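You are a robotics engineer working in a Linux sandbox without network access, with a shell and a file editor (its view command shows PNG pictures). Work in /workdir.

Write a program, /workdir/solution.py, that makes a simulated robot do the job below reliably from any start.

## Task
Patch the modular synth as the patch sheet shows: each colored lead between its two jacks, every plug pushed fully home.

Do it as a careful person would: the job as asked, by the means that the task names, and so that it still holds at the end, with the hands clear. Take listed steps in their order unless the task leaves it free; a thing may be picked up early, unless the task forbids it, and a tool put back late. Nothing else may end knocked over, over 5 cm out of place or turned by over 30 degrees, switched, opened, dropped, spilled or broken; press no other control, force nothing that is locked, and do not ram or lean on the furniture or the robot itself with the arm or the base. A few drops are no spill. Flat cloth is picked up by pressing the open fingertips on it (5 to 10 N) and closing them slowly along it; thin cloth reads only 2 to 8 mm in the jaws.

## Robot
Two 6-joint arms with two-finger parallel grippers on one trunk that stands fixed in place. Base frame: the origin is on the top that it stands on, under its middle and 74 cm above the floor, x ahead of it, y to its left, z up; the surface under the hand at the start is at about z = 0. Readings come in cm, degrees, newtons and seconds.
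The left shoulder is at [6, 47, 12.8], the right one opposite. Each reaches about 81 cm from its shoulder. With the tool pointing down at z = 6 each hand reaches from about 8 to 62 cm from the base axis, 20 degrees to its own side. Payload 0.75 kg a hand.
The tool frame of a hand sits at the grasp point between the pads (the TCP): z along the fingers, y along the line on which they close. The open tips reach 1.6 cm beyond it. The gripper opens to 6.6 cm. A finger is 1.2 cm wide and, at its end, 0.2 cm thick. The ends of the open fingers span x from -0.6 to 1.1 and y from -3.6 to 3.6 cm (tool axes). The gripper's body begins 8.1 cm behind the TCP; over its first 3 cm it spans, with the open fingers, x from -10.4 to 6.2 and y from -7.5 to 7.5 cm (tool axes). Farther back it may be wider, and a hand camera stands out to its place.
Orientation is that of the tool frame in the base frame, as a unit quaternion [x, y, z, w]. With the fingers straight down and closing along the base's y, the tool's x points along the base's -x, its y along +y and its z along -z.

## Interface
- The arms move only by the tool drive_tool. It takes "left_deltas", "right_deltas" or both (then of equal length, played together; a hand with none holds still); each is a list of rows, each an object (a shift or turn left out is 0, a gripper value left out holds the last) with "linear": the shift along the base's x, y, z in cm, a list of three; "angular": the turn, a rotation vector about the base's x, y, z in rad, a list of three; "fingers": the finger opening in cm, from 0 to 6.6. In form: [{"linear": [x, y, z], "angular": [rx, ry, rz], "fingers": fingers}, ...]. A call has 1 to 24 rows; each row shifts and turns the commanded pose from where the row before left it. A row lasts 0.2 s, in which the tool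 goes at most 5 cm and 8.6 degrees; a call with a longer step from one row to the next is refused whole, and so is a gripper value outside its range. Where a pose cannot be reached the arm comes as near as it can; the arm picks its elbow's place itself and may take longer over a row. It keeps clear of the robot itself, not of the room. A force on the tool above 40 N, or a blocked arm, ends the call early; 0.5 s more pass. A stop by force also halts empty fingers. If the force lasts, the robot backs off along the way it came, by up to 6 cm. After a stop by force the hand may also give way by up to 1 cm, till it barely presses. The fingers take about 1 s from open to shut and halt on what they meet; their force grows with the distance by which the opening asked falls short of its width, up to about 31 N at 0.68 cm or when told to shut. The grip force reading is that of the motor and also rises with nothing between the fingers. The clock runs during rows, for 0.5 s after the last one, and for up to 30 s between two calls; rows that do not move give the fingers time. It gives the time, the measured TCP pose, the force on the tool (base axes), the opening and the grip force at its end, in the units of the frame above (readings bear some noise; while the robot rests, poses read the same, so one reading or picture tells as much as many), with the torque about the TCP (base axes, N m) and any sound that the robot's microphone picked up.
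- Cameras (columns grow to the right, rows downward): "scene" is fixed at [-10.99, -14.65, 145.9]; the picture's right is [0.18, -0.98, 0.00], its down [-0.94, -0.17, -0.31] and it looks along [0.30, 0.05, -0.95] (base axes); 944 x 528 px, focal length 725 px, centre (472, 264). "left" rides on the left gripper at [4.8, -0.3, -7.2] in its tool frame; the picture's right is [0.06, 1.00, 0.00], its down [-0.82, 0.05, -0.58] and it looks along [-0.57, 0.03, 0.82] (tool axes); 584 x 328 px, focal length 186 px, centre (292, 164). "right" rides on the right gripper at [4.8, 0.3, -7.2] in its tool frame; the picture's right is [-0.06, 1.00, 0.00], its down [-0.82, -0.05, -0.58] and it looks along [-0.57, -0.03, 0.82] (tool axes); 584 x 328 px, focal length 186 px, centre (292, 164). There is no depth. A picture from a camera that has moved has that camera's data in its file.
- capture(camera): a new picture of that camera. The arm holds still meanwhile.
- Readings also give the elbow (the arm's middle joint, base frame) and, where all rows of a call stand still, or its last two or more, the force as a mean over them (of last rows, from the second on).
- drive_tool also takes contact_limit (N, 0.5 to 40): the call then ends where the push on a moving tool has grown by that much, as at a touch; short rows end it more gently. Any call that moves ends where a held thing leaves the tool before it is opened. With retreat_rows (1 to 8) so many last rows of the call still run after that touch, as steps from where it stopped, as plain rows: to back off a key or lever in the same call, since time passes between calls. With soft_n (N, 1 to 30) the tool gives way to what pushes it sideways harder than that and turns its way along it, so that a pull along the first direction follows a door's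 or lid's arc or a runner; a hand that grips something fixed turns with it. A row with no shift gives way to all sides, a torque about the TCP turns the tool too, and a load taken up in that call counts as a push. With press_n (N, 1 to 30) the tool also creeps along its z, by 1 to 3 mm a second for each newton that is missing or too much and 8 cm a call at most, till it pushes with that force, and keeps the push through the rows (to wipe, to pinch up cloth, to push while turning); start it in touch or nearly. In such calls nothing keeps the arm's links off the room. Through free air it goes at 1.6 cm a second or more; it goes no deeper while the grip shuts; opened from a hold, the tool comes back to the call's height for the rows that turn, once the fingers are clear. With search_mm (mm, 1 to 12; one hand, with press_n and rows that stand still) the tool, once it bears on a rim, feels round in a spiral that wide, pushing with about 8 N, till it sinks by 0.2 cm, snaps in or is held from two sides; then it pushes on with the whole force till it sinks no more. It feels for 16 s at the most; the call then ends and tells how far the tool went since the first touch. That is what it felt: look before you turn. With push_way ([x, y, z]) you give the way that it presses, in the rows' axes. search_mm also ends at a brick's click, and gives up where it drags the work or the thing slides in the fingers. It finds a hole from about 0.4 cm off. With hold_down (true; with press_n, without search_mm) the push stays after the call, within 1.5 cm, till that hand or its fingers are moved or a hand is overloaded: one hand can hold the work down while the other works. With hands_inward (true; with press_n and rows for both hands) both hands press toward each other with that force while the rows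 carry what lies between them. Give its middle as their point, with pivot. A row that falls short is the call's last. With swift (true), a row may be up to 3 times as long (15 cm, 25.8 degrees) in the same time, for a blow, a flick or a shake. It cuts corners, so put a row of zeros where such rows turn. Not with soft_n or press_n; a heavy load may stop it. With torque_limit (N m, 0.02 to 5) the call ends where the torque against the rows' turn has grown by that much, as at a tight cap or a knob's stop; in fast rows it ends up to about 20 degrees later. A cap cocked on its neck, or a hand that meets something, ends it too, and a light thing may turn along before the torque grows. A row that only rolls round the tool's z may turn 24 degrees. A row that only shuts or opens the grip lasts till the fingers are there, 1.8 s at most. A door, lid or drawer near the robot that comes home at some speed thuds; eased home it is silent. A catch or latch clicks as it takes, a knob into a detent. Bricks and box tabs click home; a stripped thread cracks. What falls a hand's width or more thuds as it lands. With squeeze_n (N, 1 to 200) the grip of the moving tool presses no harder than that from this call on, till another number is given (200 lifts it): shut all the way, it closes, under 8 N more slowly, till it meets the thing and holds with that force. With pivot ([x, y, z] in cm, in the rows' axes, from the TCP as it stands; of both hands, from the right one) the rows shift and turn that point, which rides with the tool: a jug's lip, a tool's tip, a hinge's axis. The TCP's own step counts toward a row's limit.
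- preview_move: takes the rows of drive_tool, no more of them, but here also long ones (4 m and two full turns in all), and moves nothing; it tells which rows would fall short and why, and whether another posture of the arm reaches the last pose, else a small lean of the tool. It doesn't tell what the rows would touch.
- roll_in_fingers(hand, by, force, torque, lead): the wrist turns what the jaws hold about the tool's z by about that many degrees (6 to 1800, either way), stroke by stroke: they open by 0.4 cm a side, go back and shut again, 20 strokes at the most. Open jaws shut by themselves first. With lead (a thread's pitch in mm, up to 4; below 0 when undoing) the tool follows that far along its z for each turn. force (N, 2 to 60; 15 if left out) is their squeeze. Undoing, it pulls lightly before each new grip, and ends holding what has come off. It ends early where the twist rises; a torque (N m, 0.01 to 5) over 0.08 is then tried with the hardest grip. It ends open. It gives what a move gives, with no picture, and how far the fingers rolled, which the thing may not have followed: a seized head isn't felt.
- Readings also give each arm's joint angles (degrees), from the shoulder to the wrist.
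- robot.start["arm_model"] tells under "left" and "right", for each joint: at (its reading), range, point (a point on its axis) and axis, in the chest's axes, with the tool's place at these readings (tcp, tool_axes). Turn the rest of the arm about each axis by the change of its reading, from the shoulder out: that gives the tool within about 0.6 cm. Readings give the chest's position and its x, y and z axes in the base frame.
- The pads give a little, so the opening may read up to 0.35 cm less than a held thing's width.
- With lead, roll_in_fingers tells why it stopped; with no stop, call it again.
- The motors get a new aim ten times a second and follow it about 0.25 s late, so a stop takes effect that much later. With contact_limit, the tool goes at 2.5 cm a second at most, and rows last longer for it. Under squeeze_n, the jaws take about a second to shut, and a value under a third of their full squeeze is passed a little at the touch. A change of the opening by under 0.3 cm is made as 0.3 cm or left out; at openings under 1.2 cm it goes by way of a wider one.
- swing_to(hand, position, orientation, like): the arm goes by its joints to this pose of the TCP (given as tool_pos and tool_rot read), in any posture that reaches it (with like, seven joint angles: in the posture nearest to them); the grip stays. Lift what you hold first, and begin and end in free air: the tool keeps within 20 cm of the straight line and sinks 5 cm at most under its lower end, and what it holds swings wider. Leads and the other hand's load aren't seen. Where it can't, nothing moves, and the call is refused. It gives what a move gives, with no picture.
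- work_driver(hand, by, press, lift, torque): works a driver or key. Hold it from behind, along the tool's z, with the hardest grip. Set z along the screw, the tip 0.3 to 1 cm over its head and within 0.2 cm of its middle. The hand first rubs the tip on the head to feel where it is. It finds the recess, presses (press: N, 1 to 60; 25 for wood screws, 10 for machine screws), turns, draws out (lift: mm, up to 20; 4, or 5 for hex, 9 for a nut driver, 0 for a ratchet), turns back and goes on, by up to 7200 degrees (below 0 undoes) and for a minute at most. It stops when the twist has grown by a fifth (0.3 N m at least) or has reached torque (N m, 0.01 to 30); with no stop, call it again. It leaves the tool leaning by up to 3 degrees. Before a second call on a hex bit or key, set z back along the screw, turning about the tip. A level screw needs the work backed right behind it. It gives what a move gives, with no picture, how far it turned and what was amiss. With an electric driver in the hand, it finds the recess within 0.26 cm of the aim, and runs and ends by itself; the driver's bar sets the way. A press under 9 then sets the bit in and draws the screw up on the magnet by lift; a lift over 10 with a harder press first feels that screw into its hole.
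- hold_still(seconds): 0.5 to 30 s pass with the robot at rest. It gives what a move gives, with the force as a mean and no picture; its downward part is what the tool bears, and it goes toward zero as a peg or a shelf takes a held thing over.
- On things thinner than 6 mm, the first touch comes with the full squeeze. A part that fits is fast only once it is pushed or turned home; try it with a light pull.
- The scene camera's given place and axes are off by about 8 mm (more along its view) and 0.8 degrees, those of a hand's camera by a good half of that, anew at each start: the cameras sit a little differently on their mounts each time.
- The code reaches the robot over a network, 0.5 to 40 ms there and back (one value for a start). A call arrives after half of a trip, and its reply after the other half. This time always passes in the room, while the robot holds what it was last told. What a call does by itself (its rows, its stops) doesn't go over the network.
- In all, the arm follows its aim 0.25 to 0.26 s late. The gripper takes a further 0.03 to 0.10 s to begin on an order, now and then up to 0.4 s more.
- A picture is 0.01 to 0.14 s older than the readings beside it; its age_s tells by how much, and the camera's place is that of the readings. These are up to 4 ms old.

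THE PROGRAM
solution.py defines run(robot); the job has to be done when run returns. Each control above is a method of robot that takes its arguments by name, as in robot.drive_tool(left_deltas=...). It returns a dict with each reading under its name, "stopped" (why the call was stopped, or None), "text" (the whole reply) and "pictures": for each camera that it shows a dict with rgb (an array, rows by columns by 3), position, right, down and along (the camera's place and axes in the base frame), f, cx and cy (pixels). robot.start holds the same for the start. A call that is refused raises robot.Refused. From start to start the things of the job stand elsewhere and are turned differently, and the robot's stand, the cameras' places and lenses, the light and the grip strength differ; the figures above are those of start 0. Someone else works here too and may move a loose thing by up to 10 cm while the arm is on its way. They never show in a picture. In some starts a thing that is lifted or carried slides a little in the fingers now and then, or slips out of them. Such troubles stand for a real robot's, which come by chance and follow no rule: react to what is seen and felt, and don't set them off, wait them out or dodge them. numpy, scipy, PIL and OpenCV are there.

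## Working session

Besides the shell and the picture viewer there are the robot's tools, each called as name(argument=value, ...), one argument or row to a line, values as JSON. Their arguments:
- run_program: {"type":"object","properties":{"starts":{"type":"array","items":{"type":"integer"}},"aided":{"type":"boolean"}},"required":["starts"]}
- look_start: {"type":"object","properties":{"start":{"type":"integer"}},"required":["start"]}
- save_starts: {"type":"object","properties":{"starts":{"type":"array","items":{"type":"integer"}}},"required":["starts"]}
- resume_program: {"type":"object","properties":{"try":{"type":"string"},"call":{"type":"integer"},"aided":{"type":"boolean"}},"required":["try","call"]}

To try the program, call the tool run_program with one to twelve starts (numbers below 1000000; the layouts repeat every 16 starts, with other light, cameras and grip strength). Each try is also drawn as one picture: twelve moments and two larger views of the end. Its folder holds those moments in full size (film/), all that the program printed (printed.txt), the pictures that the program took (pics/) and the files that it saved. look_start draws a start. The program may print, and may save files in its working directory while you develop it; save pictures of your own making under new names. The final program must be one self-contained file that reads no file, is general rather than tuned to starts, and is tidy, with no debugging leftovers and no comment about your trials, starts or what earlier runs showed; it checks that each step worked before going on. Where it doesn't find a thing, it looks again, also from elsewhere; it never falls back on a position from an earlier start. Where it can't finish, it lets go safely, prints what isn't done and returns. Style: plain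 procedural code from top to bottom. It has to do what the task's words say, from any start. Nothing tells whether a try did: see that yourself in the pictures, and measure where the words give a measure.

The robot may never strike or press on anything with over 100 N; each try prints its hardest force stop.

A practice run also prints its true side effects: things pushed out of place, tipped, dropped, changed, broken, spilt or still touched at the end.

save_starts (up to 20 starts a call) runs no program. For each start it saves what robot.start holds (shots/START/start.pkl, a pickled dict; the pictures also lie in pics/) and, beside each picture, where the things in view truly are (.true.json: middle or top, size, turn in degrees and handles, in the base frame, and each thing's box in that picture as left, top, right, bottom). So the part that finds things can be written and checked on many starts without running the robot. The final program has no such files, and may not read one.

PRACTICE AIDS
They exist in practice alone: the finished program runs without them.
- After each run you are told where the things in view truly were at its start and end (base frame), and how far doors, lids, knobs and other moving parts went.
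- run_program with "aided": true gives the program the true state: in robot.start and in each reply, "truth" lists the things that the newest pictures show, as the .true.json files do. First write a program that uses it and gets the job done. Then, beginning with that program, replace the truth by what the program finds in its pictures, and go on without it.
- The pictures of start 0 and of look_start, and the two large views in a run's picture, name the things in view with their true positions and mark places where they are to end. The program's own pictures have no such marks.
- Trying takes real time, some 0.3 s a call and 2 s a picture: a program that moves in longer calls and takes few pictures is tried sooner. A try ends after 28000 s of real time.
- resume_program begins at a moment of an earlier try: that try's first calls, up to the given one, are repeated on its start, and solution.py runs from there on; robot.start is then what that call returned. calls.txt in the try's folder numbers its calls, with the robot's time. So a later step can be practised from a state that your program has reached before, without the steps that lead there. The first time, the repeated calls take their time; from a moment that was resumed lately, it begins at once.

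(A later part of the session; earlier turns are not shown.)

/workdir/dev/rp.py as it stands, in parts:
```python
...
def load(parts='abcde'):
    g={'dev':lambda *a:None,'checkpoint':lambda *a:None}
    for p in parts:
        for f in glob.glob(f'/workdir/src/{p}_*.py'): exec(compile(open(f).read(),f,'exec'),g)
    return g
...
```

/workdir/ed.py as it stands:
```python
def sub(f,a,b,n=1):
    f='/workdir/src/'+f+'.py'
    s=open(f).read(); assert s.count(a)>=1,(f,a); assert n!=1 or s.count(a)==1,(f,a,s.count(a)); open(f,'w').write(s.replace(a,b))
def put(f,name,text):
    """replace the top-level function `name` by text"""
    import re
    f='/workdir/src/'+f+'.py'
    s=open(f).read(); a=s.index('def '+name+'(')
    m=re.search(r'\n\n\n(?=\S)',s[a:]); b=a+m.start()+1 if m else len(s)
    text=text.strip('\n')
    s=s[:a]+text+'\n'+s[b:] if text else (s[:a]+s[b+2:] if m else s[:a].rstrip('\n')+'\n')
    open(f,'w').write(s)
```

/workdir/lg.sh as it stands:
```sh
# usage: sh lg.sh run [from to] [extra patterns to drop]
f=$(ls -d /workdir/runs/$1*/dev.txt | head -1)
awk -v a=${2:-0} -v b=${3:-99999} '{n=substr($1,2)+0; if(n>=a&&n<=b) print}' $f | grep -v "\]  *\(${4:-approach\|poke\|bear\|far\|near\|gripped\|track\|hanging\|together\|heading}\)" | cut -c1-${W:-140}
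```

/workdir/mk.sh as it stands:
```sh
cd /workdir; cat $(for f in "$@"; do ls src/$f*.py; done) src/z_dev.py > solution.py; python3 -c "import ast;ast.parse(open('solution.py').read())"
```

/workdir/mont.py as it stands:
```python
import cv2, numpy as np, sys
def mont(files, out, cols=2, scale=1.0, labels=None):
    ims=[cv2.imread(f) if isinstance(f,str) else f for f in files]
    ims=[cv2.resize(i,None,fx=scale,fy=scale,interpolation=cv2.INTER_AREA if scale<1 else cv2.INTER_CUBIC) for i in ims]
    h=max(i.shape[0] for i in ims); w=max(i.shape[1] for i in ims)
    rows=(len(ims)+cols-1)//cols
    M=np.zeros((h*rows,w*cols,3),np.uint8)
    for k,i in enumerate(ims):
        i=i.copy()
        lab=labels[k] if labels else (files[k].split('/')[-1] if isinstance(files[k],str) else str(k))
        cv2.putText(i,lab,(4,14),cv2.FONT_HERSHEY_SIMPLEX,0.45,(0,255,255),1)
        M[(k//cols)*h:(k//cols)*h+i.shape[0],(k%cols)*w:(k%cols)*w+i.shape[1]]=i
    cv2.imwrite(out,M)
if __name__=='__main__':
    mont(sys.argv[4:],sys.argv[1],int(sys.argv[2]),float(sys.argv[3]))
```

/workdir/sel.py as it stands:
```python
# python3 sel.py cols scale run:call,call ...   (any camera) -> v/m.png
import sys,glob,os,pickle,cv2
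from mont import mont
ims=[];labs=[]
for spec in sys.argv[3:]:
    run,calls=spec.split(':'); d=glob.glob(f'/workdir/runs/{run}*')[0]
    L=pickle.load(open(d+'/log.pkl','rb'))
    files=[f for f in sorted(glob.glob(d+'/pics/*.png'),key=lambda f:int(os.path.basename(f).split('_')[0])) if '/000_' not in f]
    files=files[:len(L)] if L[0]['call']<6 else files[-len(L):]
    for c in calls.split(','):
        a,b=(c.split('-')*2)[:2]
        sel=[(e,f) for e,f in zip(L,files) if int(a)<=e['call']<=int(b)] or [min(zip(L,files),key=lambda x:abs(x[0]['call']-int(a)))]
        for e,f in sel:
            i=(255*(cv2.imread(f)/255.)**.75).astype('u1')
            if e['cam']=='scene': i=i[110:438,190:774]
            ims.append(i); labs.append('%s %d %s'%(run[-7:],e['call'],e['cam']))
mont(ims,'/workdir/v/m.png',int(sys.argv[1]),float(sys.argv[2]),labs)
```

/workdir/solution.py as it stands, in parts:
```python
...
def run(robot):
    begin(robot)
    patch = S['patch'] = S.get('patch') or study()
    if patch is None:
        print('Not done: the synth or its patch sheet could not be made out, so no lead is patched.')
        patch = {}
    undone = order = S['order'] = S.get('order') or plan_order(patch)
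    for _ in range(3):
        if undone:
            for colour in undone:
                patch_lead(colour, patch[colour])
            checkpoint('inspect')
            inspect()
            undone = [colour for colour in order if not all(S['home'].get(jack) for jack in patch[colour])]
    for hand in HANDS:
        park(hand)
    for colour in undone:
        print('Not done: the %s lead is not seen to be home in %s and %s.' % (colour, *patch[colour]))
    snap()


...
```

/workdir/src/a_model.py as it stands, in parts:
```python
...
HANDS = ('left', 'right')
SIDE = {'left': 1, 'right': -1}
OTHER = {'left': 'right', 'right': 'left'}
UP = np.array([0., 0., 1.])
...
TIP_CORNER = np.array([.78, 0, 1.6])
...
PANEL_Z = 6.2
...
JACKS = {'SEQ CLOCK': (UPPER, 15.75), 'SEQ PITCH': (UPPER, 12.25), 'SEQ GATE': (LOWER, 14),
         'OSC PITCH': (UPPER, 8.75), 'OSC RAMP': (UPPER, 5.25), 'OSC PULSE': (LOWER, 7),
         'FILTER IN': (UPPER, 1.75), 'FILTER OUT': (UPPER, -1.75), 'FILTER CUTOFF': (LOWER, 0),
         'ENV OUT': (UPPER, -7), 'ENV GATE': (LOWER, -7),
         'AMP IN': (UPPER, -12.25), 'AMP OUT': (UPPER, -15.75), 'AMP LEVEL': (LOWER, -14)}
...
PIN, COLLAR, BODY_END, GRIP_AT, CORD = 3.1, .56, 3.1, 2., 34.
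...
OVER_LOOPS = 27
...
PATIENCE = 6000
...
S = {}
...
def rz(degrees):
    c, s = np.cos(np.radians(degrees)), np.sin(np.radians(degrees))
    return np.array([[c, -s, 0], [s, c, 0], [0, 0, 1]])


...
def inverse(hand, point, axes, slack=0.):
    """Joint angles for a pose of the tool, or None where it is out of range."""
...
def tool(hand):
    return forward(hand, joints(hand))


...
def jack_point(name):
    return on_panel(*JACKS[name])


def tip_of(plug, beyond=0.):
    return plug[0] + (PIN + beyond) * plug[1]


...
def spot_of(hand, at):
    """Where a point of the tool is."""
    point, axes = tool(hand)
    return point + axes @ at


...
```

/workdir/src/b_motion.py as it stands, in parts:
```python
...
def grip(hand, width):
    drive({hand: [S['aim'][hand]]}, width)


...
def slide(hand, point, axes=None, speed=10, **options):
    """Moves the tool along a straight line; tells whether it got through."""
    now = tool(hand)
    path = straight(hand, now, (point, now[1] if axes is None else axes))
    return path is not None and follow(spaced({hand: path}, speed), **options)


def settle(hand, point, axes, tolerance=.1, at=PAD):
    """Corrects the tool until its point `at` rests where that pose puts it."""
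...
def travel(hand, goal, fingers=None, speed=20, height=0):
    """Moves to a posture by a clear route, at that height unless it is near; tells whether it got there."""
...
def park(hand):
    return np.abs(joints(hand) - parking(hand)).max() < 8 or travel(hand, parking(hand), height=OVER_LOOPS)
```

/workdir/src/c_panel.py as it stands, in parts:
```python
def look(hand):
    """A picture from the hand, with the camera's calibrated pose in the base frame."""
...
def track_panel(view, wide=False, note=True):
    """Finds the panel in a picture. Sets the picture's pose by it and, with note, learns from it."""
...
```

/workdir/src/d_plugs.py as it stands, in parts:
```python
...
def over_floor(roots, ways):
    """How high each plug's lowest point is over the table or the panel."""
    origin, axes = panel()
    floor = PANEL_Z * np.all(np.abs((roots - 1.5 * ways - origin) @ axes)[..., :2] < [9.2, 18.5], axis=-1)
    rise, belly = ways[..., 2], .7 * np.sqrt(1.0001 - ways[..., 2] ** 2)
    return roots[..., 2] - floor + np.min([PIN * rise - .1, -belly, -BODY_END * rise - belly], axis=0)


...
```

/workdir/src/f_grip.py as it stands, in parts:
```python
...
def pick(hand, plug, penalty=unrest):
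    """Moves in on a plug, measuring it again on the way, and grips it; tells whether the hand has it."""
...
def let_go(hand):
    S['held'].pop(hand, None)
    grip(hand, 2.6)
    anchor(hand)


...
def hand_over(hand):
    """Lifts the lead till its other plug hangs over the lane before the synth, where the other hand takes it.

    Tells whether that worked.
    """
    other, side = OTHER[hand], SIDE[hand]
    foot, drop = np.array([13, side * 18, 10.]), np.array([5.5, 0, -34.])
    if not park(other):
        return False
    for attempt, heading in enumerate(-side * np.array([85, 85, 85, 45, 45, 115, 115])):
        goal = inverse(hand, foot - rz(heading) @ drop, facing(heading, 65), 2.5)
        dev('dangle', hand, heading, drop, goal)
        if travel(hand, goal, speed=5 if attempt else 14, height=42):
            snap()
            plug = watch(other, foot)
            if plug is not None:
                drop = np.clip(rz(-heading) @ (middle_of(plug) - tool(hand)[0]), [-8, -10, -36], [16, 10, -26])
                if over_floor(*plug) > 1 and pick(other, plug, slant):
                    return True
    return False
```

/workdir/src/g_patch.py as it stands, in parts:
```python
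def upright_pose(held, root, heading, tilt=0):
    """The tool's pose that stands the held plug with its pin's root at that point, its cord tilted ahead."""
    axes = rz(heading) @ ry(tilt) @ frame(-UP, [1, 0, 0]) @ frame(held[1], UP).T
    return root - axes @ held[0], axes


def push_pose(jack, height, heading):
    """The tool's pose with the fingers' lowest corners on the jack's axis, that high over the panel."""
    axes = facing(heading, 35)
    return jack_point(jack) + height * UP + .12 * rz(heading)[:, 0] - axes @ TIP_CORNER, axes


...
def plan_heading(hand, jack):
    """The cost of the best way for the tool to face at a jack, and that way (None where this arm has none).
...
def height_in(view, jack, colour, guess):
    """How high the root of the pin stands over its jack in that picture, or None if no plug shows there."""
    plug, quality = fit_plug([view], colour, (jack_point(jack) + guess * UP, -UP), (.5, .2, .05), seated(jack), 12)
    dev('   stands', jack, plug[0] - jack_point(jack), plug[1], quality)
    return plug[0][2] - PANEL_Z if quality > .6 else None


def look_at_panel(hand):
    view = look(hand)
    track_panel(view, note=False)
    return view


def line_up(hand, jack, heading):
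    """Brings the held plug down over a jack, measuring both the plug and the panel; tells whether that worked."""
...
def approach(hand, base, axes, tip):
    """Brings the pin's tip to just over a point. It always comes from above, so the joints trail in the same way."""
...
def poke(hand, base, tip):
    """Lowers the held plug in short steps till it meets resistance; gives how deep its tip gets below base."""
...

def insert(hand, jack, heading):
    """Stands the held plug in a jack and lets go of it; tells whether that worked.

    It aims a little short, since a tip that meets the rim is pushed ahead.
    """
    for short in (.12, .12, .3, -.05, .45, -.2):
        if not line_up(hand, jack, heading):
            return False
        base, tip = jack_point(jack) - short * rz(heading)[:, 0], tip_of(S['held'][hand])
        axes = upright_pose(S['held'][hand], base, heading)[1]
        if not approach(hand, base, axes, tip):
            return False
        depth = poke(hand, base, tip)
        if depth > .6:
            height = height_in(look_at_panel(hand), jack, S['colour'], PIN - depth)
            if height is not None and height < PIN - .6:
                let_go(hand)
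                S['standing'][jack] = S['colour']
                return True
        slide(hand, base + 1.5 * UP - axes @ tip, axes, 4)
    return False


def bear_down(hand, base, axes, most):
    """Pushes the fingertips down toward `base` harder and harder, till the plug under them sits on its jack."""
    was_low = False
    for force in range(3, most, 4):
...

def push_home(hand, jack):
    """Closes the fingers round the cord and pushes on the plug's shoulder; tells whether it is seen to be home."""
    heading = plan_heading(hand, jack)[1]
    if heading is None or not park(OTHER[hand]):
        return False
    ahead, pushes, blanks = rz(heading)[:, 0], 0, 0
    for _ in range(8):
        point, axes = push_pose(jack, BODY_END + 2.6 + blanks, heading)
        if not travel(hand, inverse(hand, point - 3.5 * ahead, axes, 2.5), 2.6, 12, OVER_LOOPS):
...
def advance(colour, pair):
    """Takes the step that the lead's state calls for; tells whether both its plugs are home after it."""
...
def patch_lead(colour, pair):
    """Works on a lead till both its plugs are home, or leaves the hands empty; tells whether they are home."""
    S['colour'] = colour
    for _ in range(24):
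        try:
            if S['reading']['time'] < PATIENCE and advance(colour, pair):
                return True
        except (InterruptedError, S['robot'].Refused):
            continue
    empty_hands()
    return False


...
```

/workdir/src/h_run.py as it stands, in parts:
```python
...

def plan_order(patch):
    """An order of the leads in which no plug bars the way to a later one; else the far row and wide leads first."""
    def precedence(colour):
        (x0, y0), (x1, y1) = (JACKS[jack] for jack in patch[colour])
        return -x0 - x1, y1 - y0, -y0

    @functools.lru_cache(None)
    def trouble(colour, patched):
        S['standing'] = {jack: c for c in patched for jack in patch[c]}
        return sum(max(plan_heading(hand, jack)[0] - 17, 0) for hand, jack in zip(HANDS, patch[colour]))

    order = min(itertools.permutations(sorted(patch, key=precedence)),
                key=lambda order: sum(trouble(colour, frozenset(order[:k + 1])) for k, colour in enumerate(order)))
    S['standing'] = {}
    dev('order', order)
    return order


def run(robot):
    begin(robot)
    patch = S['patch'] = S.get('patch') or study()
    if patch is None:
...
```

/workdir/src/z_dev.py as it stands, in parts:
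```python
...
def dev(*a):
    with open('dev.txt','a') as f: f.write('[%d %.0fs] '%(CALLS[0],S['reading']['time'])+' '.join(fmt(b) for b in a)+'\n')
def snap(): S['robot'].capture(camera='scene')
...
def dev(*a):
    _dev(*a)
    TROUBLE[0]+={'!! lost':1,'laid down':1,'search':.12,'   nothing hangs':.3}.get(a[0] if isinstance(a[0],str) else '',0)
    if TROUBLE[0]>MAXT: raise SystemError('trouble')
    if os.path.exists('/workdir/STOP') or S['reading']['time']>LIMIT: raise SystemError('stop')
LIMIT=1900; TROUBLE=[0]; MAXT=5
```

```bash
cd /workdir; python3 - <<'E'
from ed import *
put('g_patch','insert','''
def insert(hand, jack, heading):
    """Stands the held plug in a jack and lets go of it; tells whether that worked.

    It aims a little short, since a tip that meets the rim is pushed ahead. A plug that a cord hides from the
    camera counts as in once it has twice been felt to sink deep.
    """
    sunk = 0
    for short in (.12, .12, .3, -.05, .45, -.2):
        if not line_up(hand, jack, heading):
            return False
        base, tip = jack_point(jack) - short * rz(heading)[:, 0], tip_of(S['held'][hand])
        axes = upright_pose(S['held'][hand], base, heading)[1]
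        if not approach(hand, base, axes, tip):
            return False
        depth = poke(hand, base, tip)
        if depth > .6:
            height = height_in(look_at_panel(hand), jack, S['colour'], PIN - depth)
            sunk += depth > 1.5
            if sunk > 1 if height is None else height < PIN - .6:
                let_go(hand)
                S['standing'][jack] = S['colour']
                return True
        slide(hand, base + 1.5 * UP - axes @ tip, axes, 4)
    return False
''')
put('g_patch','push_home','''
def stand_before(hand, jack, heading, rise=0):
    point, axes = push_pose(jack, BODY_END + 2.6 + rise, heading)
    return travel(hand, inverse(hand, point - (3.5 + rise) * rz(heading)[:, 0], axes, 2.5), 2.6, 12, OVER_LOOPS)


def gauge(hand, jack, heading, guess):
    """How high the plug in that jack stands, seen from before it or else from aside; None if no plug shows."""
    for aside, rise in ((0, 0), (-18, 1.5), (18, 1.5), (0, 3.5)):
        if stand_before(hand, jack, heading + aside * SIDE[hand], rise):
            view = look(hand)
            if not track_panel(view):
                track_panel(view, wide=True)
            height = height_in(view, jack, S['colour'], guess)
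            if height is not None:
                return height
    return None


def push_home(hand, jack):
    """Closes the fingers round the cord and pushes on the plug's shoulder; tells whether it is seen to be home."""
    heading = plan_heading(hand, jack)[1]
    if heading is None or not park(OTHER[hand]):
        return False
    ahead = rz(heading)[:, 0]
    for pushes in range(4):
        expected = jack_point(jack)
        height = gauge(hand, jack, heading, .3 if pushes else 1.2)
        S['home'][jack] = height is not None and height < (.11 if pushes < 2 else .2)
        if S['home'][jack] or height is None or pushes == 3:
            break
        point, axes = push_pose(jack, height + BODY_END + .6, heading)
        astray = np.linalg.norm((tool(hand)[0] - point + 3.5 * ahead)[:2]) + np.linalg.norm(jack_point(jack) - expected)
        if (astray < 1 or stand_before(hand, jack, heading)) and slide(hand, point, axes, 5):
            settle(hand, point, axes, .1, TIP_CORNER)
            grip(hand, .5)
            bear_down(hand, jack_point(jack) + .12 * ahead, axes, 32 + 2 * pushes)
            slide(hand, *push_pose(jack, max(spot_of(hand, TIP_CORNER)[2] - PANEL_Z, BODY_END) + .8, heading), 4)
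            let_go(hand)
            slide(hand, push_pose(jack, BODY_END + 2, heading)[0] - 2.5 * ahead, axes, 6)
    slide(hand, tool(hand)[0] - 4 * ahead + 4 * UP)
    if height is None:
        del S['standing'][jack]
    dev('home', jack, height)
    snap()
    return S['home'][jack]
''')
sub('g_patch','''        expected = jack_point(jack)
''','')
sub('g_patch','''        astray = np.linalg.norm((tool(hand)[0] - point + 3.5 * ahead)[:2]) + np.linalg.norm(jack_point(jack) - expected)
        if (astray < 1 or stand_before''','''        in_line = np.linalg.norm((tool(hand)[0] - point + 3.5 * ahead)[:2]) < .8
        if (in_line or stand_before''')
sub('f_grip','''                if over_floor(*plug) > 1 and pick(other, plug, slant):
                    return True
    return False''','''                if over_floor(*plug) > 1 and pick(other, plug, slant):
                    return True
        elif S['reading']['stopped']:
            S['snags'] += 1
            break
    return False''')
sub('g_patch','''    S['colour'] = colour
    for _ in range(24):
        try:
            if S['reading']['time'] < PATIENCE and advance(colour, pair):''','''    S.update(colour=colour, snags=0)
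    for _ in range(24):
        try:
            if S['reading']['time'] < PATIENCE and S['snags'] < 2 and advance(colour, pair):''')
put('h_run','plan_order','''
def plan_order(patch):
    """An order of the leads in which no plug bars the way to a later one; else the far row and wide leads first."""
    def precedence(colour):
        (x0, y0), (x1, y1) = (JACKS[jack] for jack in patch[colour])
        return -x0 - x1, y1 - y0, -y0

    @functools.lru_cache(None)
    def trouble(colour, earlier):
        S['home'] = {jack: True for c in earlier for jack in patch[c]}
        S['standing'] = {jack: c for c in earlier | {colour} for jack in patch[c]}
        screened = any(JACKS[near][0] < JACKS[far][0] and abs(JACKS[near][1] - JACKS[far][1]) < 4
                       for near in S['home'] for far in patch[colour])
        return 100 * screened + sum(max(plan_heading(hand, jack)[0] - 17, 0) for hand, jack in zip(HANDS, patch[colour]))

    order = min(itertools.permutations(sorted(patch, key=precedence)),
                key=lambda order: sum(trouble(colour, frozenset(order[:k])) for k, colour in enumerate(order)))
    S.update(standing={}, home={})
    dev('order', order)
    return order
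''')
E
cat > t48.py <<'E'
from dev.rp import *
import json,time
globals().update(load('abcdefgh'))
S.update(state=np.zeros(27),held={},sheet=None,colour=None,home={},standing={})
P={'red': ['OSC RAMP', 'FILTER IN'], 'orange': ['ENV OUT', 'AMP LEVEL'],'yellow': ['SEQ PITCH', 'OSC PITCH'],  'green': ['SEQ GATE', 'ENV GATE'],'blue': ['FILTER OUT', 'AMP IN']}
for k in range(16):
    T=json.load(open(glob.glob(f'/workdir/shots/{k}/pics/*scene.true.json')[0]))['things']
    y=[t for t in T if 'synth' in t['name']][0]
    S['state'][:3]=[*y['centre'][:2],y['yaw']+90]
    t=time.time(); o=plan_order(P); out=[]
    for c in o:
        S['standing'].update({j:c for j in P[c]})
        out+=[c[0].upper()]+['%2.0f/%3d'%(x[0],x[1]-S['state'][2]) for x in (plan_heading(h,j) for h,j in zip(HANDS,P[c]))]
        S['home'].update({j:True for j in P[c]})
    print(k,S['state'][:3],*out,'%.1fs'%(time.time()-t))
E
python3 t48.py
```

```text
0 [ 31.3  -9.3 -10. ] B  0/-15  0/ 15 Y  9/-15  9/ 15 R 14/ -5 14/  5 O  3/-20  0/ 15 G  0/-15  0/ 15 9.9s
1 [32.5 -9.1  0. ] B  0/-15  0/ 15 Y  9/-15  9/ 15 R 14/ -5 14/  5 O 10/-25  0/ 15 G  0/-15  0/ 15 10.0s
2 [ 31.7 -10.1   2. ] B  2/-20  0/ 15 Y  9/-15  9/ 15 R 14/ -5 14/  5 O 14/-25  0/ 15 G  0/-15  0/ 15 9.9s
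3 [33.5  8.1  4. ] B  0/-15  0/ 15 Y  9/-15 10/ 35 R 14/ -5 14/  5 O  0/-15  0/ 15 G  0/-15  0/ 15 9.3s
4 [30.3  6.1 -4. ] B  0/-15  0/ 15 Y  9/-15 10/ 35 R 14/ -5 15/  5 O  0/-15  0/ 15 G  0/-15  0/ 15 10.0s
5 [ 30.2  -6.3 -16. ] B  0/-15  0/ 15 Y  9/-15  9/ 15 R 14/ -5 14/  5 O  0/-15  0/ 15 G  0/-15  0/ 15 9.8s
6 [ 31.7 -11.6 -11. ] B  0/-15  0/ 15 Y  9/-15  9/ 15 R 14/ -5 14/  5 O  8/-25  0/ 15 G  0/-15  0/ 15 10.0s
7 [29.6  1.5  9. ] B  0/-15  0/ 15 Y  9/-15  9/ 15 R 14/ -5 14/  5 O  0/-15  0/ 15 G  0/-15  0/ 15 10.0s
8 [ 30.5  -6.4 -15. ] B  0/-15  0/ 15 Y  9/-15  9/ 15 R 14/ -5 14/  5 O  0/-15  0/ 15 G  0/-15  0/ 15 9.8s
9 [30.  -0.4  1. ] B  0/-15  0/ 15 Y  9/-15  9/ 15 R 14/ -5 14/  5 O  0/-15  0/ 15 G  0/-15  0/ 15 10.0s
10 [ 30.3   0.7 -13. ] B  0/-15  0/ 15 Y  9/-15  9/ 25 R 14/ -5 14/  5 O  0/-15  0/ 15 G  0/-15  0/ 15 9.5s
11 [31.4 -5.5  0. ] B  0/-15  0/ 15 Y  9/-15  9/ 15 R 14/ -5 14/  5 O  2/-20  0/ 15 G  0/-15  0/ 15 10.0s
12 [33.6  0.7 -4. ] B  0/-15  0/ 15 Y  9/-15  9/ 15 R 14/ -5 14/  5 O  0/-15  0/ 15 G  0/-15  0/ 15 10.1s
13 [ 31.1 -10.4  -1. ] B  1/-15  0/ 15 Y  9/-15  9/ 15 R 14/ -5 14/  5 O 12/-25  0/ 15 G  0/-15  0/ 15 10.0s
14 [32.8 -3.2 -4. ] B  0/-15  0/ 15 Y  9/-15  9/ 15 R 14/ -5 14/  5 O  0/-15  0/ 15 G  0/-15  0/ 15 9.7s
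15 [ 31.5 -11.5  14. ] B  7/-35  3/  5 R  9/-15 14/  5 Y  9/-15 14/  5 O 50/-45  2/ 10 G  4/-30  0/ 15 7.9s
```

```bash
cd /workdir; python3 - <<'E'
from ed import *
sub('h_run','''        return 100 * screened + sum(max(plan_heading(hand, jack)[0] - 17, 0) for hand, jack in zip(HANDS, patch[colour]))
''','''        costs = [plan_heading(hand, jack)[0] for hand, jack in zip(HANDS, patch[colour])]
        return 1000 * screened + sum(max(cost - 17, 0) for cost in costs) * (5 + len(earlier))
''')
sub('h_run',"patch = S['patch'] = S.get('patch') or study()","patch = study()")
sub('h_run',"undone = order = S['order'] = S.get('order') or plan_order(patch)","undone = order = plan_order(patch)")
s=open('src/z_dev.py').read()
s+='''
_study=study; _plan=plan_order
def study():
    if 'patch' not in S: S['patch']=_study()
    return S['patch']
def plan_order(patch):
    if 'order' not in S: S['order']=_plan(patch)
    return S['order']
'''
s=s.replace("'   nothing hangs':.3}","'   nothing hangs':.3,'   in hand':.06}").replace('MAXT=5','MAXT=6').replace('LIMIT=1900','LIMIT=1600')
open('src/z_dev.py','w').write(s)
E
cat > mkfinal.py <<'E'
# python3 mkfinal.py [out] : the sources without the development hooks
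import glob,re,ast,sys
s=''.join(open(f).read() for f in sorted(glob.glob('/workdir/src/[a-h]_*.py')))
s='\n'.join(l for l in s.split('\n') if not re.match(r'\s*(dev\(|checkpoint\(|snap\(\))',l))
ast.parse(s)
out=sys.argv[1] if len(sys.argv)>1 else '/workdir/solution.py'
open(out,'w').write(s)
print(len(s.split('\n')),'lines; longest',max(map(len,s.split('\n'))))
E
python3 mkfinal.py v/final.py; python3 t48.py | tail -1; sh mk.sh a_ b_ c_ d_ e_ f_ g_ h_; python3 -m pyflakes v/final.py 2>&1 | head
```

```text
1542 lines; longest 133
15 [ 31.5 -11.5  14. ] B  7/-35  3/  5 O 50/-45  2/ 10 R  9/-15 14/  5 Y  9/-15 14/  5 G  4/-30  0/ 15 10.0s
python3.13: No module named pyflakes
```

run_program(
  starts=[2,15],
  aided=true,
)

```text
start 2: the program ran to its end; ended at 1010 s after 804 calls; force stops 0; side effects: none; picture: runs/029_start2/film.png
truly, at the start (base frame, cm): yellow patch lead middle [39.9, 25.9, 0.4]; yellow plug middle [37.8, 38.7, 0.7], turned -180.0 degrees; yellow plug middle [41.9, 38.7, 0.7], turned -180.0 degrees; green patch lead middle [36.3, -54.1, 0.6]; green plug middle [23.3, -53.2, 0.7], turned -103.0 degrees; green plug middle [24.2, -49.0, 0.7], turned -107.0 degrees; red patch lead middle [37.1, -37.3, 0.6]; red plug middle [24.4, -40.0, 0.7], turned -88.0 degrees; red plug middle [24.2, -35.6, 0.7], turned -92.0 degrees; blue patch lead middle [15.7, 29.7, 0.6]; blue plug middle [21.6, 41.3, 0.7], turned 143.0 degrees; blue plug middle [25.1, 38.7, 0.7], turned 139.0 degrees; orange patch lead middle [44.6, 28.6, 0.8]; orange plug middle [47.3, 41.4, 0.7], turned 157.0 degrees; orange plug middle [51.2, 39.8, 0.7], turned 155.0 degrees; modular synth middle [31.7, -10.1, 3.8], turned -88.0 degrees
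truly, at the end (base frame, cm): yellow patch lead middle [36.3, -1.1, 14.8]; yellow plug middle [30.2, -1.4, 6.3], turned -41.0 degrees; yellow plug middle [30.1, 2.1, 6.3], turned -48.0 degrees; green patch lead middle [30.8, -6.5, 14.6]; green plug middle [26.1, -17.3, 6.3], turned -10.0 degrees; green plug middle [25.5, 3.7, 6.3], turned -66.0 degrees; red patch lead middle [36.5, -6.9, 14.9]; red plug middle [30.4, -8.4, 6.3], turned -44.0 degrees; red plug middle [30.3, -4.9, 6.3], turned -42.0 degrees; blue patch lead middle [36.7, -17.8, 15.0]; blue plug middle [30.9, -22.4, 6.3], turned -44.0 degrees; blue plug middle [30.6, -11.9, 6.3], turned -69.0 degrees; orange patch lead middle [33.7, -23.0, 15.9]; orange plug middle [26.4, -24.3, 6.3], turned -21.0 degrees; orange plug middle [30.7, -17.2, 6.3], turned -83.0 degrees

start 15: the program ran to its end; ended at 1109 s after 924 calls; force stops 0; side effects: none; picture: runs/029_start15/film.png
truly, at the start (base frame, cm): yellow patch lead middle [40.2, 25.9, 0.6]; yellow plug middle [38.0, 38.7, 0.7], turned 180.0 degrees; yellow plug middle [42.4, 38.8, 0.7], turned 176.0 degrees; green patch lead middle [36.8, -51.1, 0.6]; green plug middle [23.8, -53.0, 0.7], turned -91.0 degrees; green plug middle [24.0, -49.0, 0.7], turned -92.0 degrees; red patch lead middle [35.5, -44.2, 0.4]; red plug middle [23.2, -39.9, 0.7], turned -120.0 degrees; red plug middle [25.5, -35.8, 0.7], turned -126.0 degrees; blue patch lead middle [27.1, 26.1, 0.6]; blue plug middle [28.5, 39.1, 0.7], turned 165.0 degrees; blue plug middle [32.7, 38.0, 0.7], turned 160.0 degrees; orange patch lead middle [50.4, 27.2, 0.6]; orange plug middle [47.1, 39.8, 0.7], turned -175.0 degrees; orange plug middle [51.5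, 40.2, 0.7], turned -179.0 degrees; modular synth middle [31.5, -11.5, 3.8], turned -76.0 degrees
truly, at the end (base frame, cm): yellow patch lead middle [33.8, -1.3, 15.1]; yellow plug middle [28.2, -3.3, 6.3], turned -47.0 degrees; yellow plug middle [27.3, 0.1, 6.3], turned -46.0 degrees; green patch lead middle [30.0, -8.2, 14.6]; green plug middle [27.7, -19.7, 6.3], turned 5.0 degrees; green plug middle [22.5, 0.6, 6.3], turned -64.0 degrees; red patch lead middle [35.9, -7.4, 14.3]; red plug middle [29.9, -10.1, 6.3], turned -33.0 degrees; red plug middle [29.1, -6.7, 6.3], turned -63.0 degrees; blue patch lead middle [37.8, -18.1, 15.5]; blue plug middle [33.4, -23.7, 6.3], turned -39.0 degrees; blue plug middle [30.8, -13.5, 6.3], turned -66.0 degrees; orange patch lead middle [28.4, -24.7, 9.2]; orange plug middle [32.1, -18.6, 6.3], turned -118.0 degrees; orange plug middle [29.4, -26.5, 6.3], turned -31.0 degrees; modular synth middle [31.5, -11.5, 3.8], turned -76.0 degrees
truly, parts that move: yellow mailer tuck flap turns from 90 (shut) to 0 (open) degrees: -0 at the start, -0 to -0 on the way, -0 at the end
```

```bash
cd /workdir; python3 sm.py 029_start2; echo; python3 sm.py 029_start15; grep -h inspected runs/029*/dev.txt | cut -c1-700; cat runs/029*/printed.txt
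```

```text
34 48s blue  v2: srchL0 srchL1 pickL [L 33]
53 87s blue L v2: D hh pickR [R 34]
72 118s blue L R v2: [L 32] IN
126 175s blue R v1: [R 31] IN
153 206s blue  v0: home:-0.00 home:-0.04
192 252s yellow  v2: srchL2 pickL [L 34]
206 272s yellow L v2: D hh pickR [R 31]
225 304s yellow L R v2: [L 35] IN
259 339s yellow R v1: [R 31] IN
294 378s yellow  v0: home:-0.00 home:-0.02
334 424s red  v2: srchL0 srchL0 srchR0 srchR2 pickR [R 35]
362 456s red R v2: D hhhh pickL pickL [L 32]
388 500s red R L v2: [R 36] IN
417 531s red L v1: [L 30] IN
457 574s red  v0: home:-0.03 home:-0.02
491 615s orange  v2: srchL2 pickL [L 34]
507 636s orange L v2: D hhhh pickR [R 32]
531 677s orange L R v2: [L 36] IN
574 724s orange R v1: [R 29] IN
603 757s orange  v0: home:0.02 home:-0.04
646 807s green  v2: srchR2 pickR [R 33]
662 826s green R v2: D hhhhhhh pickL [L 37]
693 875s green R L v2: [R 34] IN
721 905s green L v1: [L 34] IN
751 937s green  v0: home:-0.02 home:0.01
788 981s inspect v0:

32 43s blue  v2: srchL0 srchL2 pickL [L 33]
52 79s blue L v2: D hh pickR [R 37]
75 113s blue L R v2: [L 34] IN
115 157s blue R v1: [R 36] IN
148 194s blue  v0: home:-0.00 home:-0.01
190 242s orange  v2: srchL1 pickL [L 35]
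206 261s orange L v2: D hh pickR [R 35]
225 293s orange L R v2: [L 35] IN
270 341s orange R v1: [R 35] IN
299 374s orange  v0: home:0.40
349 423s orange  v0: home:0.34
397 470s orange  v0: home:-0.01 home:-0.02
437 516s red  v2: srchL0 srchL0 srchL0 srchL0 srchL0 srchL0 srchL0 srchL0 srchR0 srchR2 pickR [R 33]
488 580s red R v2: D hhhh pickL [L 30]
511 618s red R L v2: [R 34] IN
540 649s red L v1: [L 30] IN
575 687s red  v0: home:0.02 home:-0.01
613 731s yellow  v2: srchL2 pickL [L 34]
628 751s yellow L v2: D hh pickR [R 33]
647 782s yellow L R v2: [L 35] IN
681 817s yellow R v1: [R 32] IN
715 855s yellow  v0: home:-0.01 home:0.01
753 898s green  v2: srchR2 pickR [R 35]
768 916s green R v2: D hhhhhhh pickL [L 37]
797 963s green R L v2: tog0.6 [R 31] IN
835 1002s green L v1: [L 34] IN
870 1039s green  v0: home:-0.01 home:0.03
908 1082s inspect v0:
[922 1106s] inspected {'FILTER OUT': [np.float64(-0.06046705175965705), np.float64(-0.03803838622638178), np.float64(-0.02490859552260627)], 'AMP IN': [np.float64(-0.061590653893407676), None], 'ENV OUT': [np.float64(-0.049821877654808056)], 'AMP LEVEL': [np.float64(-0.026140782865705425), np.float64(0.06888790190705851), np.float64(0.0804775683251231)], 'FILTER IN': [np.float64(-0.07357290692073537), np.float64(-0.03771623813392733), np.float64(-0.07247244715158185)], 'OSC RAMP': [np.float64(-0.01783989184262058), np.float64(-0.024149582807136305), np.float64(-0.04972622894495338)], 'SEQ PITCH': [np.float64(-0.07669768626238582), np.float64(-0.030636896172656414)], 'OSC PITCH': [np.float64(
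[802 1006s] inspected {'FILTER OUT': [np.float64(-0.07355141455273273), np.float64(-0.07069017323594284), np.float64(-0.028635018701791637)], 'AMP IN': [np.float64(-0.06802701868393424), np.float64(-0.05576476302832223)], 'SEQ PITCH': [np.float64(-0.08879161700086957), np.float64(-0.05676774397792261)], 'OSC PITCH': [np.float64(-0.06619836005983881), np.float64(-0.07956672605690596)], 'FILTER IN': [np.float64(-0.07478352541296207), np.float64(-0.07053349524210262), np.float64(-0.07756143506822166), np.float64(-0.04308993577754183)], 'OSC RAMP': [np.float64(-0.06736529888899057), np.float64(-0.052091432131228466)], 'ENV OUT': [np.float64(-0.024527795805521002)], 'AMP LEVEL': [np.float64(0.034
```

View /workdir/runs/029_start15/film.png

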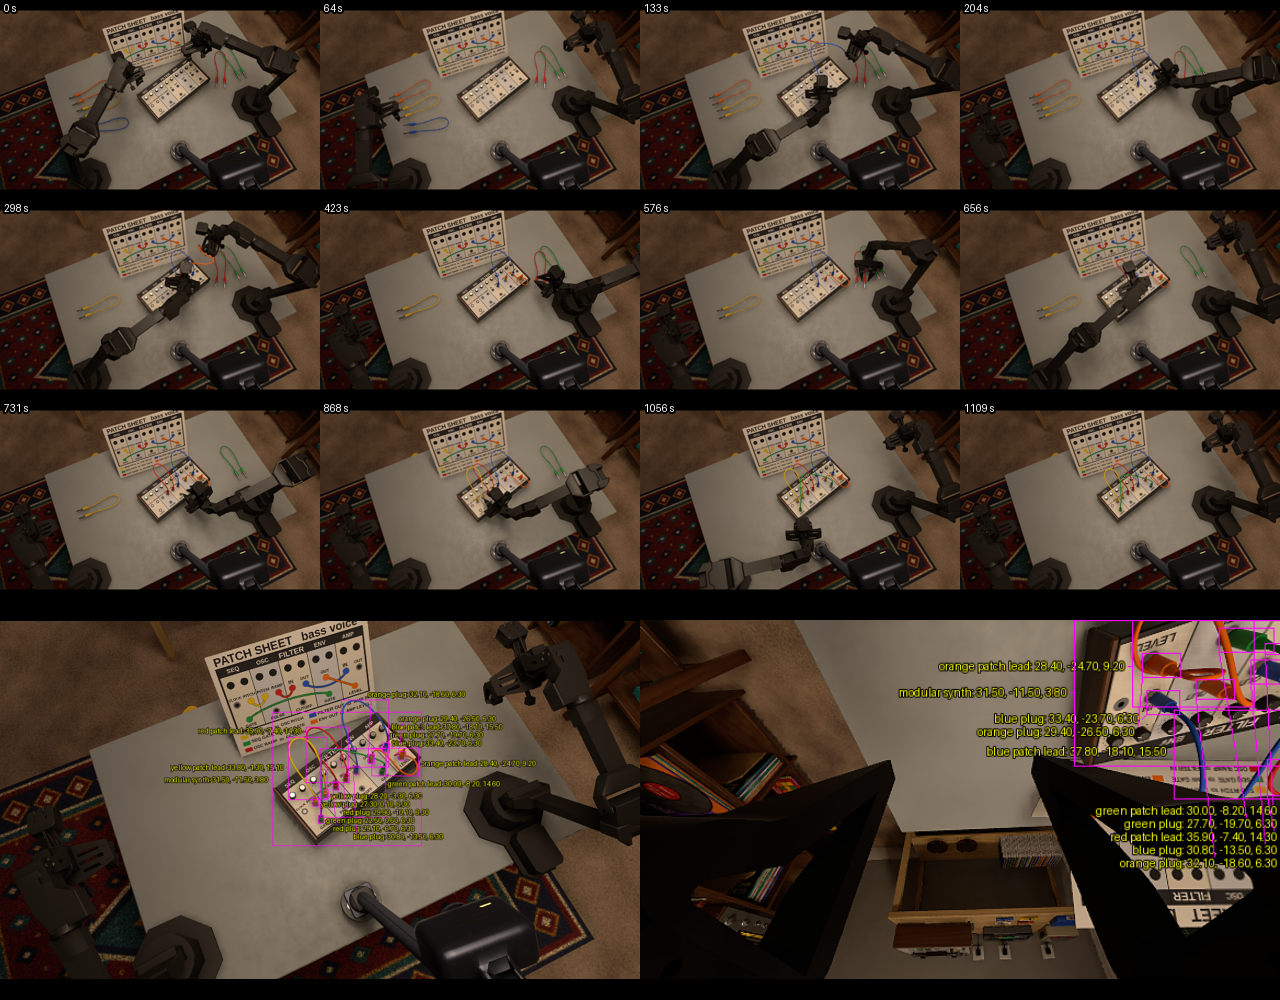

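```bash
cd /workdir; sh lg.sh 029_start15 299 420 "track" | cut -c1-120 | head -120; python3 sel.py 4 0.68 029_start15:299-415
```

```text
[299 374s] == checkpoint orange [] []
[301 375s]    stands AMP LEVEL [ 0.02 -0.01  1.99] [ 0.04  0.02 -1.  ] 1.00
[306 380s]    bear 3 [-0.16  0.11  5.15] (-0.70 0.00 4.20) 0.48
[307 381s]    bear 7 [-0.05 -0.02  4.5 ] (0.90 0.20 8.10) 0.48
[308 382s]    bear 11 [0.01 0.25 4.37] (-2.00 -1.40 14.10) 0.49
[309 383s]    bear 15 [-0.01  0.21  4.23] (-1.00 -1.50 16.10) 0.49
[310 384s]    bear 19 [-0.14 -0.02  3.66] (1.10 -0.40 17.40) 0.48
[311 385s]    bear 23 [-0.09  0.2   3.6 ] (0.30 -1.90 24.60) 0.48
[312 386s]    bear 27 [-0.06  0.15  3.57] (-0.90 -1.90 28.60) 0.48
[317 391s]    stands AMP LEVEL [-0.07 -0.05  0.36] [-0.02 -0.02 -1.  ] 1.00
[322 397s]    bear 3 [0.01 0.11 3.68] (-0.90 0.70 4.90) 0.57
[323 398s]    bear 7 [0.2  0.16 3.65] (-0.60 -1.40 11.70) 0.57
[324 398s]    bear 11 [0.23 0.2  3.6 ] (0.00 0.10 15.00) 0.57
[325 399s]    bear 15 [0.24 0.16 3.6 ] (1.10 -0.50 18.20) 0.57
[326 400s]    bear 19 [0.24 0.15 3.59] (0.70 0.60 21.60) 0.57
[331 405s]    stands AMP LEVEL [-0.08 -0.05  0.39] [-0.02 -0.01 -1.  ] 1.00
[336 411s]    bear 3 [0.11 0.01 3.65] (-0.10 -0.30 6.20) 0.57
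[337 412s]    bear 7 [0.22 0.18 3.63] (1.40 -0.90 11.30) 0.57
[338 413s]    bear 11 [0.21 0.18 3.62] (0.90 -0.10 14.60) 0.57
[339 414s]    bear 15 [0.23 0.17 3.61] (1.10 -0.50 19.00) 0.57
[340 414s]    bear 19 [0.2  0.26 3.62] (2.30 0.60 20.70) 0.57
[341 416s]    bear 23 [0.2  0.12 3.55] (0.60 1.00 24.80) 0.57
[342 416s]    bear 27 [0.15 0.18 3.56] (0.60 -0.90 30.40) 0.57
[347 421s]    stands AMP LEVEL [-0.04 -0.03  0.4 ] [-0.01 -0.01 -1.  ] 1.00
[348 423s] home AMP LEVEL 0.40
[349 423s] == checkpoint orange [] []
[351 424s]    stands AMP LEVEL [-0.1   0.03  0.37] [-0.03  0.01 -1.  ] 1.00
[357 430s]    bear 3 [-0.11 -0.04  3.67] (-0.50 0.20 5.20) 0.55
[358 431s]    bear 7 [0.06 0.24 3.6 ] (-0.50 -0.30 12.90) 0.55
[359 432s]    bear 11 [0.09 0.22 3.57] (-1.00 -1.90 18.40) 0.55
[360 433s]    bear 15 [0.1  0.26 3.62] (-0.30 -0.20 20.30) 0.55
[365 438s]    stands AMP LEVEL [-0.06 -0.04  0.4 ] [-0.01 -0.02 -1.  ] 1.00
[369 442s]    bear 3 [-0.02  0.02  3.68] (2.10 1.60 3.50) 0.50
[370 443s]    bear 7 [0.17 0.13 3.62] (0.40 -0.60 12.70) 0.49
[371 444s]    bear 11 [0.17 0.11 3.58] (-0.90 -1.70 15.80) 0.50
[372 445s]    bear 15 [0.13 0.14 3.57] (-0.80 0.80 19.40) 0.49
[373 446s]    bear 19 [0.13 0.15 3.58] (1.00 -1.10 21.60) 0.49
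[378 451s]    stands AMP LEVEL [-0.09 -0.05  0.39] [-0.02 -0.02 -1.  ] 1.00
[383 456s]    bear 3 [0.07 0.05 3.65] (-1.60 -0.60 5.70) 0.43
[384 457s]    bear 7 [0.18 0.16 3.69] (-0.50 -1.40 12.60) 0.43
[385 458s]    bear 11 [0.15 0.17 3.65] (0.90 1.00 14.50) 0.43
[386 459s]    bear 15 [0.13 0.18 3.65] (1.10 -0.10 16.90) 0.43
[387 460s]    bear 19 [0.12 0.21 3.62] (-0.50 0.10 22.00) 0.43
[388 460s]    bear 23 [0.09 0.22 3.61] (-0.10 -1.00 24.60) 0.43
[389 461s]    bear 27 [0.07 0.23 3.59] (-0.80 -1.50 27.80) 0.43
[390 462s]    bear 31 [0.06 0.22 3.52] (-0.10 -2.10 32.00) 0.43
[395 468s]    stands AMP LEVEL [ 0.   -0.05  0.34] [-0.   -0.02 -1.  ] 1.00
[396 470s] home AMP LEVEL 0.34
[397 470s] == checkpoint orange [] []
[399 471s]    stands AMP LEVEL [-0.01 -0.05  0.33] [-0.   -0.02 -1.  ] 1.00
[406 478s]    bear 3 [-0.03  0.05  3.61] (-0.40 -0.10 6.40) 0.48
[407 479s]    bear 7 [0.05 0.05 3.47] (0.50 -0.30 10.90) 0.46
[408 479s]    >> ['heard: snap']
[408 480s]    bear 11 [0.1  0.08 3.32] (1.00 -0.70 14.10) 0.48
[409 481s]    bear 15 [ 0.07 -0.    3.17] (0.80 -0.70 18.90) 0.48
[410 482s]    bear 19 [0.09 0.12 3.17] (-0.90 -0.30 23.70) 0.48
[415 487s]    stands AMP LEVEL [-0.11 -0.05 -0.01] [-0.02  0.   -1.  ] 1.00
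[416 488s] home AMP LEVEL -0.01
```

View /workdir/v/m.png

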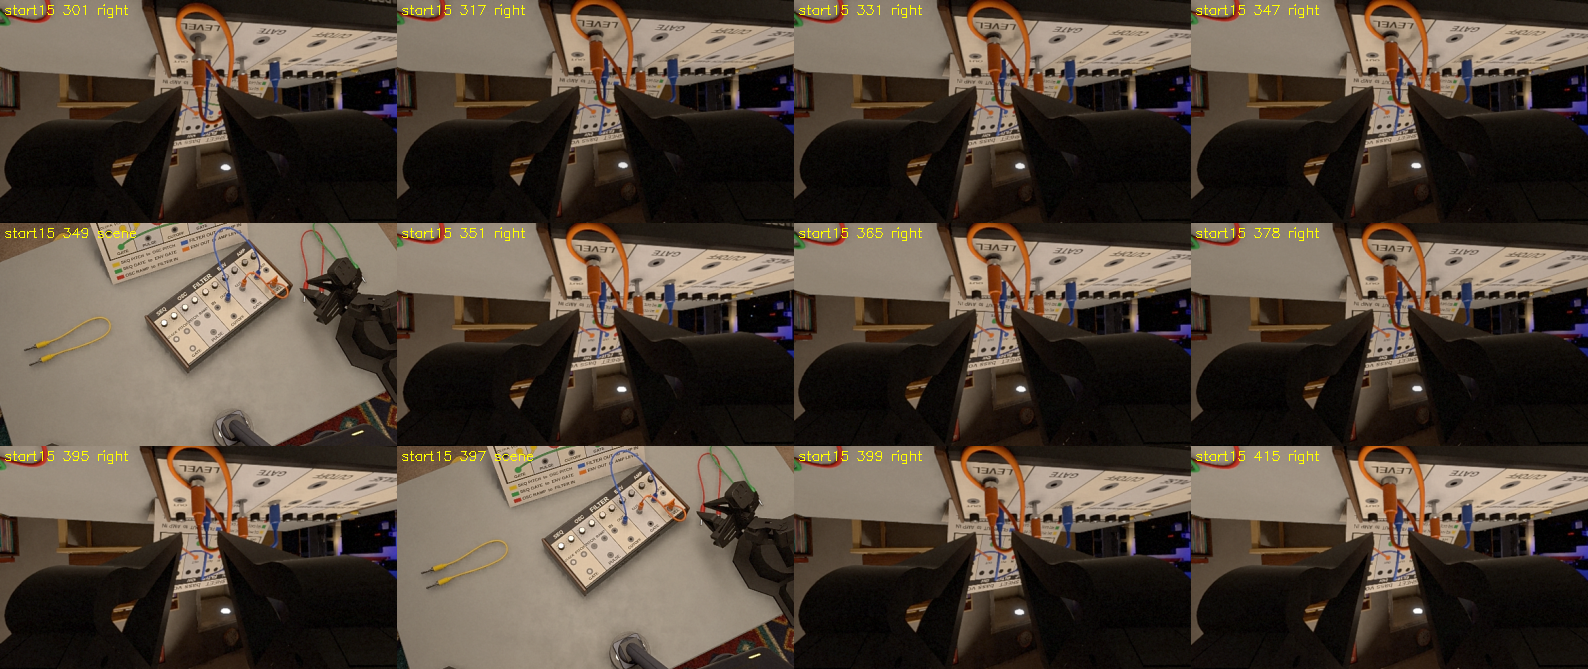

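```bash
cd /workdir; cat > t49.py <<'E'
import re,glob,sys
for f in sorted(g for r in sys.argv[1:] for g in glob.glob(f'runs/{r}*/dev.txt')):
    print(f); cur=[]; snap=False; h0=None
    for l in open(f):
        t=l.split('] ',1)[1].strip()
        if t.startswith('bear'):
            n=[float(x) for x in re.findall(r'-?\d+\.?\d*',t)]
            cur.append('%s%.2f/%2.0f'%('*' if snap else '',n[3],n[6])); last=n; snap=False
        elif 'snap' in t: snap=True
        elif t.startswith('stands'):
            n=[float(x) for x in re.findall(r'-?\d+\.\d*',t)]
            if cur: print('  %-10s %.2f->%.2f xy %.2f %.2f '%(t[7:t.index('[')],h0,n[2],last[1],last[2]),' '.join(cur))
            cur=[]; h0=n[2]
E
python3 t49.py 029 028_start2 026_start3
```

```text
runs/026_start3/dev.txt
  FILTER OUT  1.83->0.09 xy 0.13 -0.02  4.91/ 6 4.51/ 8 4.25/16 4.21/18 *3.32/18 3.19/27
  AMP IN     1.97->0.11 xy 0.09 -0.02  5.05/ 5 4.43/ 8 3.95/14 *3.28/16 3.21/23
  SEQ PITCH  2.10->0.08 xy -0.00 -0.22  5.32/ 3 4.49/ 4 3.82/10 *3.17/16 3.24/26
  OSC PITCH  2.01->0.10 xy -0.04 -0.08  5.13/ 6 4.39/12 4.28/17 3.76/17 *3.19/22 3.20/29
  FILTER IN  1.92->0.07 xy -0.06 -0.09  4.92/ 5 4.34/12 3.53/13 *3.18/20
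  OSC RAMP   1.82->0.11 xy 0.17 0.05  5.10/ 2 4.47/ 7 4.00/13 *3.21/14 3.20/24
  ENV OUT    1.85->0.10 xy -0.11 0.09  4.95/ 4 4.45/11 4.22/16 4.00/19 3.34/20 *3.12/26
  AMP LEVEL  1.87->0.11 xy 0.04 -0.01  5.04/ 8 4.45/11 4.33/16 4.25/22 *3.34/18 3.28/27
  ENV GATE   1.44->0.10 xy 0.02 -0.04  4.54/ 4 4.31/11 3.63/12 *3.23/19 3.19/25
  SEQ GATE   1.75->0.13 xy 0.00 -0.05  4.93/ 4 4.53/ 8 4.41/15 4.27/19 4.01/21 *3.29/18 3.18/30
runs/028_start2/dev.txt
  OSC PITCH  1.48->-0.00 xy 0.11 0.01  4.64/ 5 4.35/10 3.57/12 *3.24/19 3.23/24
  SEQ PITCH  1.88->-0.03 xy 0.12 0.09  5.17/ 6 4.57/ 8 4.40/16 4.27/19 3.74/19 *3.22/25 3.22/31
  AMP LEVEL  1.96->0.03 xy 0.05 0.08  5.19/ 4 4.62/ 5 4.33/14 4.26/19 3.89/17 *3.28/18 3.24/31
  ENV OUT    1.63->-0.02 xy -0.06 0.03  4.89/ 6 4.39/11 4.20/16 *3.20/19 3.18/26
runs/029_start15/dev.txt
  AMP IN     1.93->-0.00 xy -0.01 0.16  5.06/ 6 4.45/ 7 4.22/15 *3.34/11 3.16/22
  FILTER OUT  1.74->-0.01 xy -0.17 0.05  4.73/ 6 4.41/11 4.20/16 3.59/17 *3.20/24
  AMP LEVEL  1.99->0.36 xy -0.06 0.15  5.15/ 4 4.50/ 8 4.37/14 4.23/16 3.66/17 3.60/25 3.57/29
  AMP LEVEL  0.36->0.39 xy 0.24 0.15  3.68/ 5 3.65/12 3.60/15 3.60/18 3.59/22
  AMP LEVEL  0.39->0.40 xy 0.15 0.18  3.65/ 6 3.63/11 3.62/15 3.61/19 3.62/21 3.55/25 3.56/30
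  AMP LEVEL  0.37->0.40 xy 0.10 0.26  3.67/ 5 3.60/13 3.57/18 3.62/20
  AMP LEVEL  0.40->0.39 xy 0.13 0.15  3.68/ 4 3.62/13 3.58/16 3.57/19 3.58/22
  AMP LEVEL  0.39->0.34 xy 0.06 0.22  3.65/ 6 3.69/13 3.65/14 3.65/17 3.62/22 3.61/25 3.59/28 3.52/32
  AMP LEVEL  0.33->-0.01 xy 0.09 0.12  3.61/ 6 3.47/11 *3.32/14 3.17/19 3.17/24
  ENV OUT    1.84->-0.02 xy -0.18 0.03  5.12/ 5 4.49/ 8 4.25/15 3.34/16 *3.15/26
  OSC RAMP   2.04->0.02 xy -0.17 0.05  5.14/ 5 4.48/10 4.19/17 *3.20/18 3.20/29
  FILTER IN  1.48->-0.01 xy 0.07 0.00  4.73/ 6 4.35/10 4.15/13 3.46/15 *3.18/23
  OSC PITCH  1.43->-0.01 xy 0.11 0.05  4.67/ 5 4.13/10 *3.24/12 3.22/22
  SEQ PITCH  1.80->0.01 xy -0.03 0.01  5.09/ 6 4.51/11 4.26/18 *3.39/17 3.20/26
  SEQ GATE   1.59->-0.01 xy 0.02 0.05  4.96/ 5 4.56/10 4.30/16 3.89/17 *3.28/21 3.26/28
  ENV GATE   1.30->0.03 xy 0.05 0.19  4.67/ 1 4.46/11 4.31/13 4.25/19 3.69/16 *3.23/22 3.24/29
runs/029_start2/dev.txt
  AMP IN     1.50->-0.00 xy 0.13 0.17  4.80/ 3 4.47/ 9 4.22/11 3.54/12 *3.26/18 3.27/25
  FILTER OUT  1.92->-0.04 xy 0.15 0.03  5.14/ 6 4.53/10 4.41/17 4.21/21 *3.31/21 3.21/29
  OSC PITCH  1.45->-0.00 xy 0.03 0.06  4.62/ 5 4.38/12 3.49/11 *3.31/20 3.27/25
  SEQ PITCH  1.83->-0.02 xy 0.04 0.01  5.19/ 7 4.50/ 8 4.36/16 4.32/20 3.76/19 *3.24/25 3.22/32
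  OSC RAMP   1.92->-0.03 xy 0.02 0.04  5.01/ 4 4.39/10 *3.23/12 3.19/22
  FILTER IN  1.63->-0.02 xy 0.14 -0.06  4.93/ 5 4.43/ 8 3.77/12 *3.31/17 3.24/24
  AMP LEVEL  1.30->0.02 xy 0.07 0.06  4.55/ 6 4.38/12 4.29/17 4.08/18 3.45/18 *3.27/26
  ENV OUT    1.39->-0.04 xy -0.06 0.04  4.53/ 7 4.37/14 3.42/14 *3.28/21
  SEQ GATE   1.56->-0.02 xy 0.08 0.04  4.66/ 5 4.36/10 3.69/11 *3.27/18 3.23/23
  ENV GATE   1.39->0.01 xy 0.20 0.02  4.72/ 3 4.47/11 4.44/16 4.33/21 4.15/21 3.52/21 *3.23/29
```

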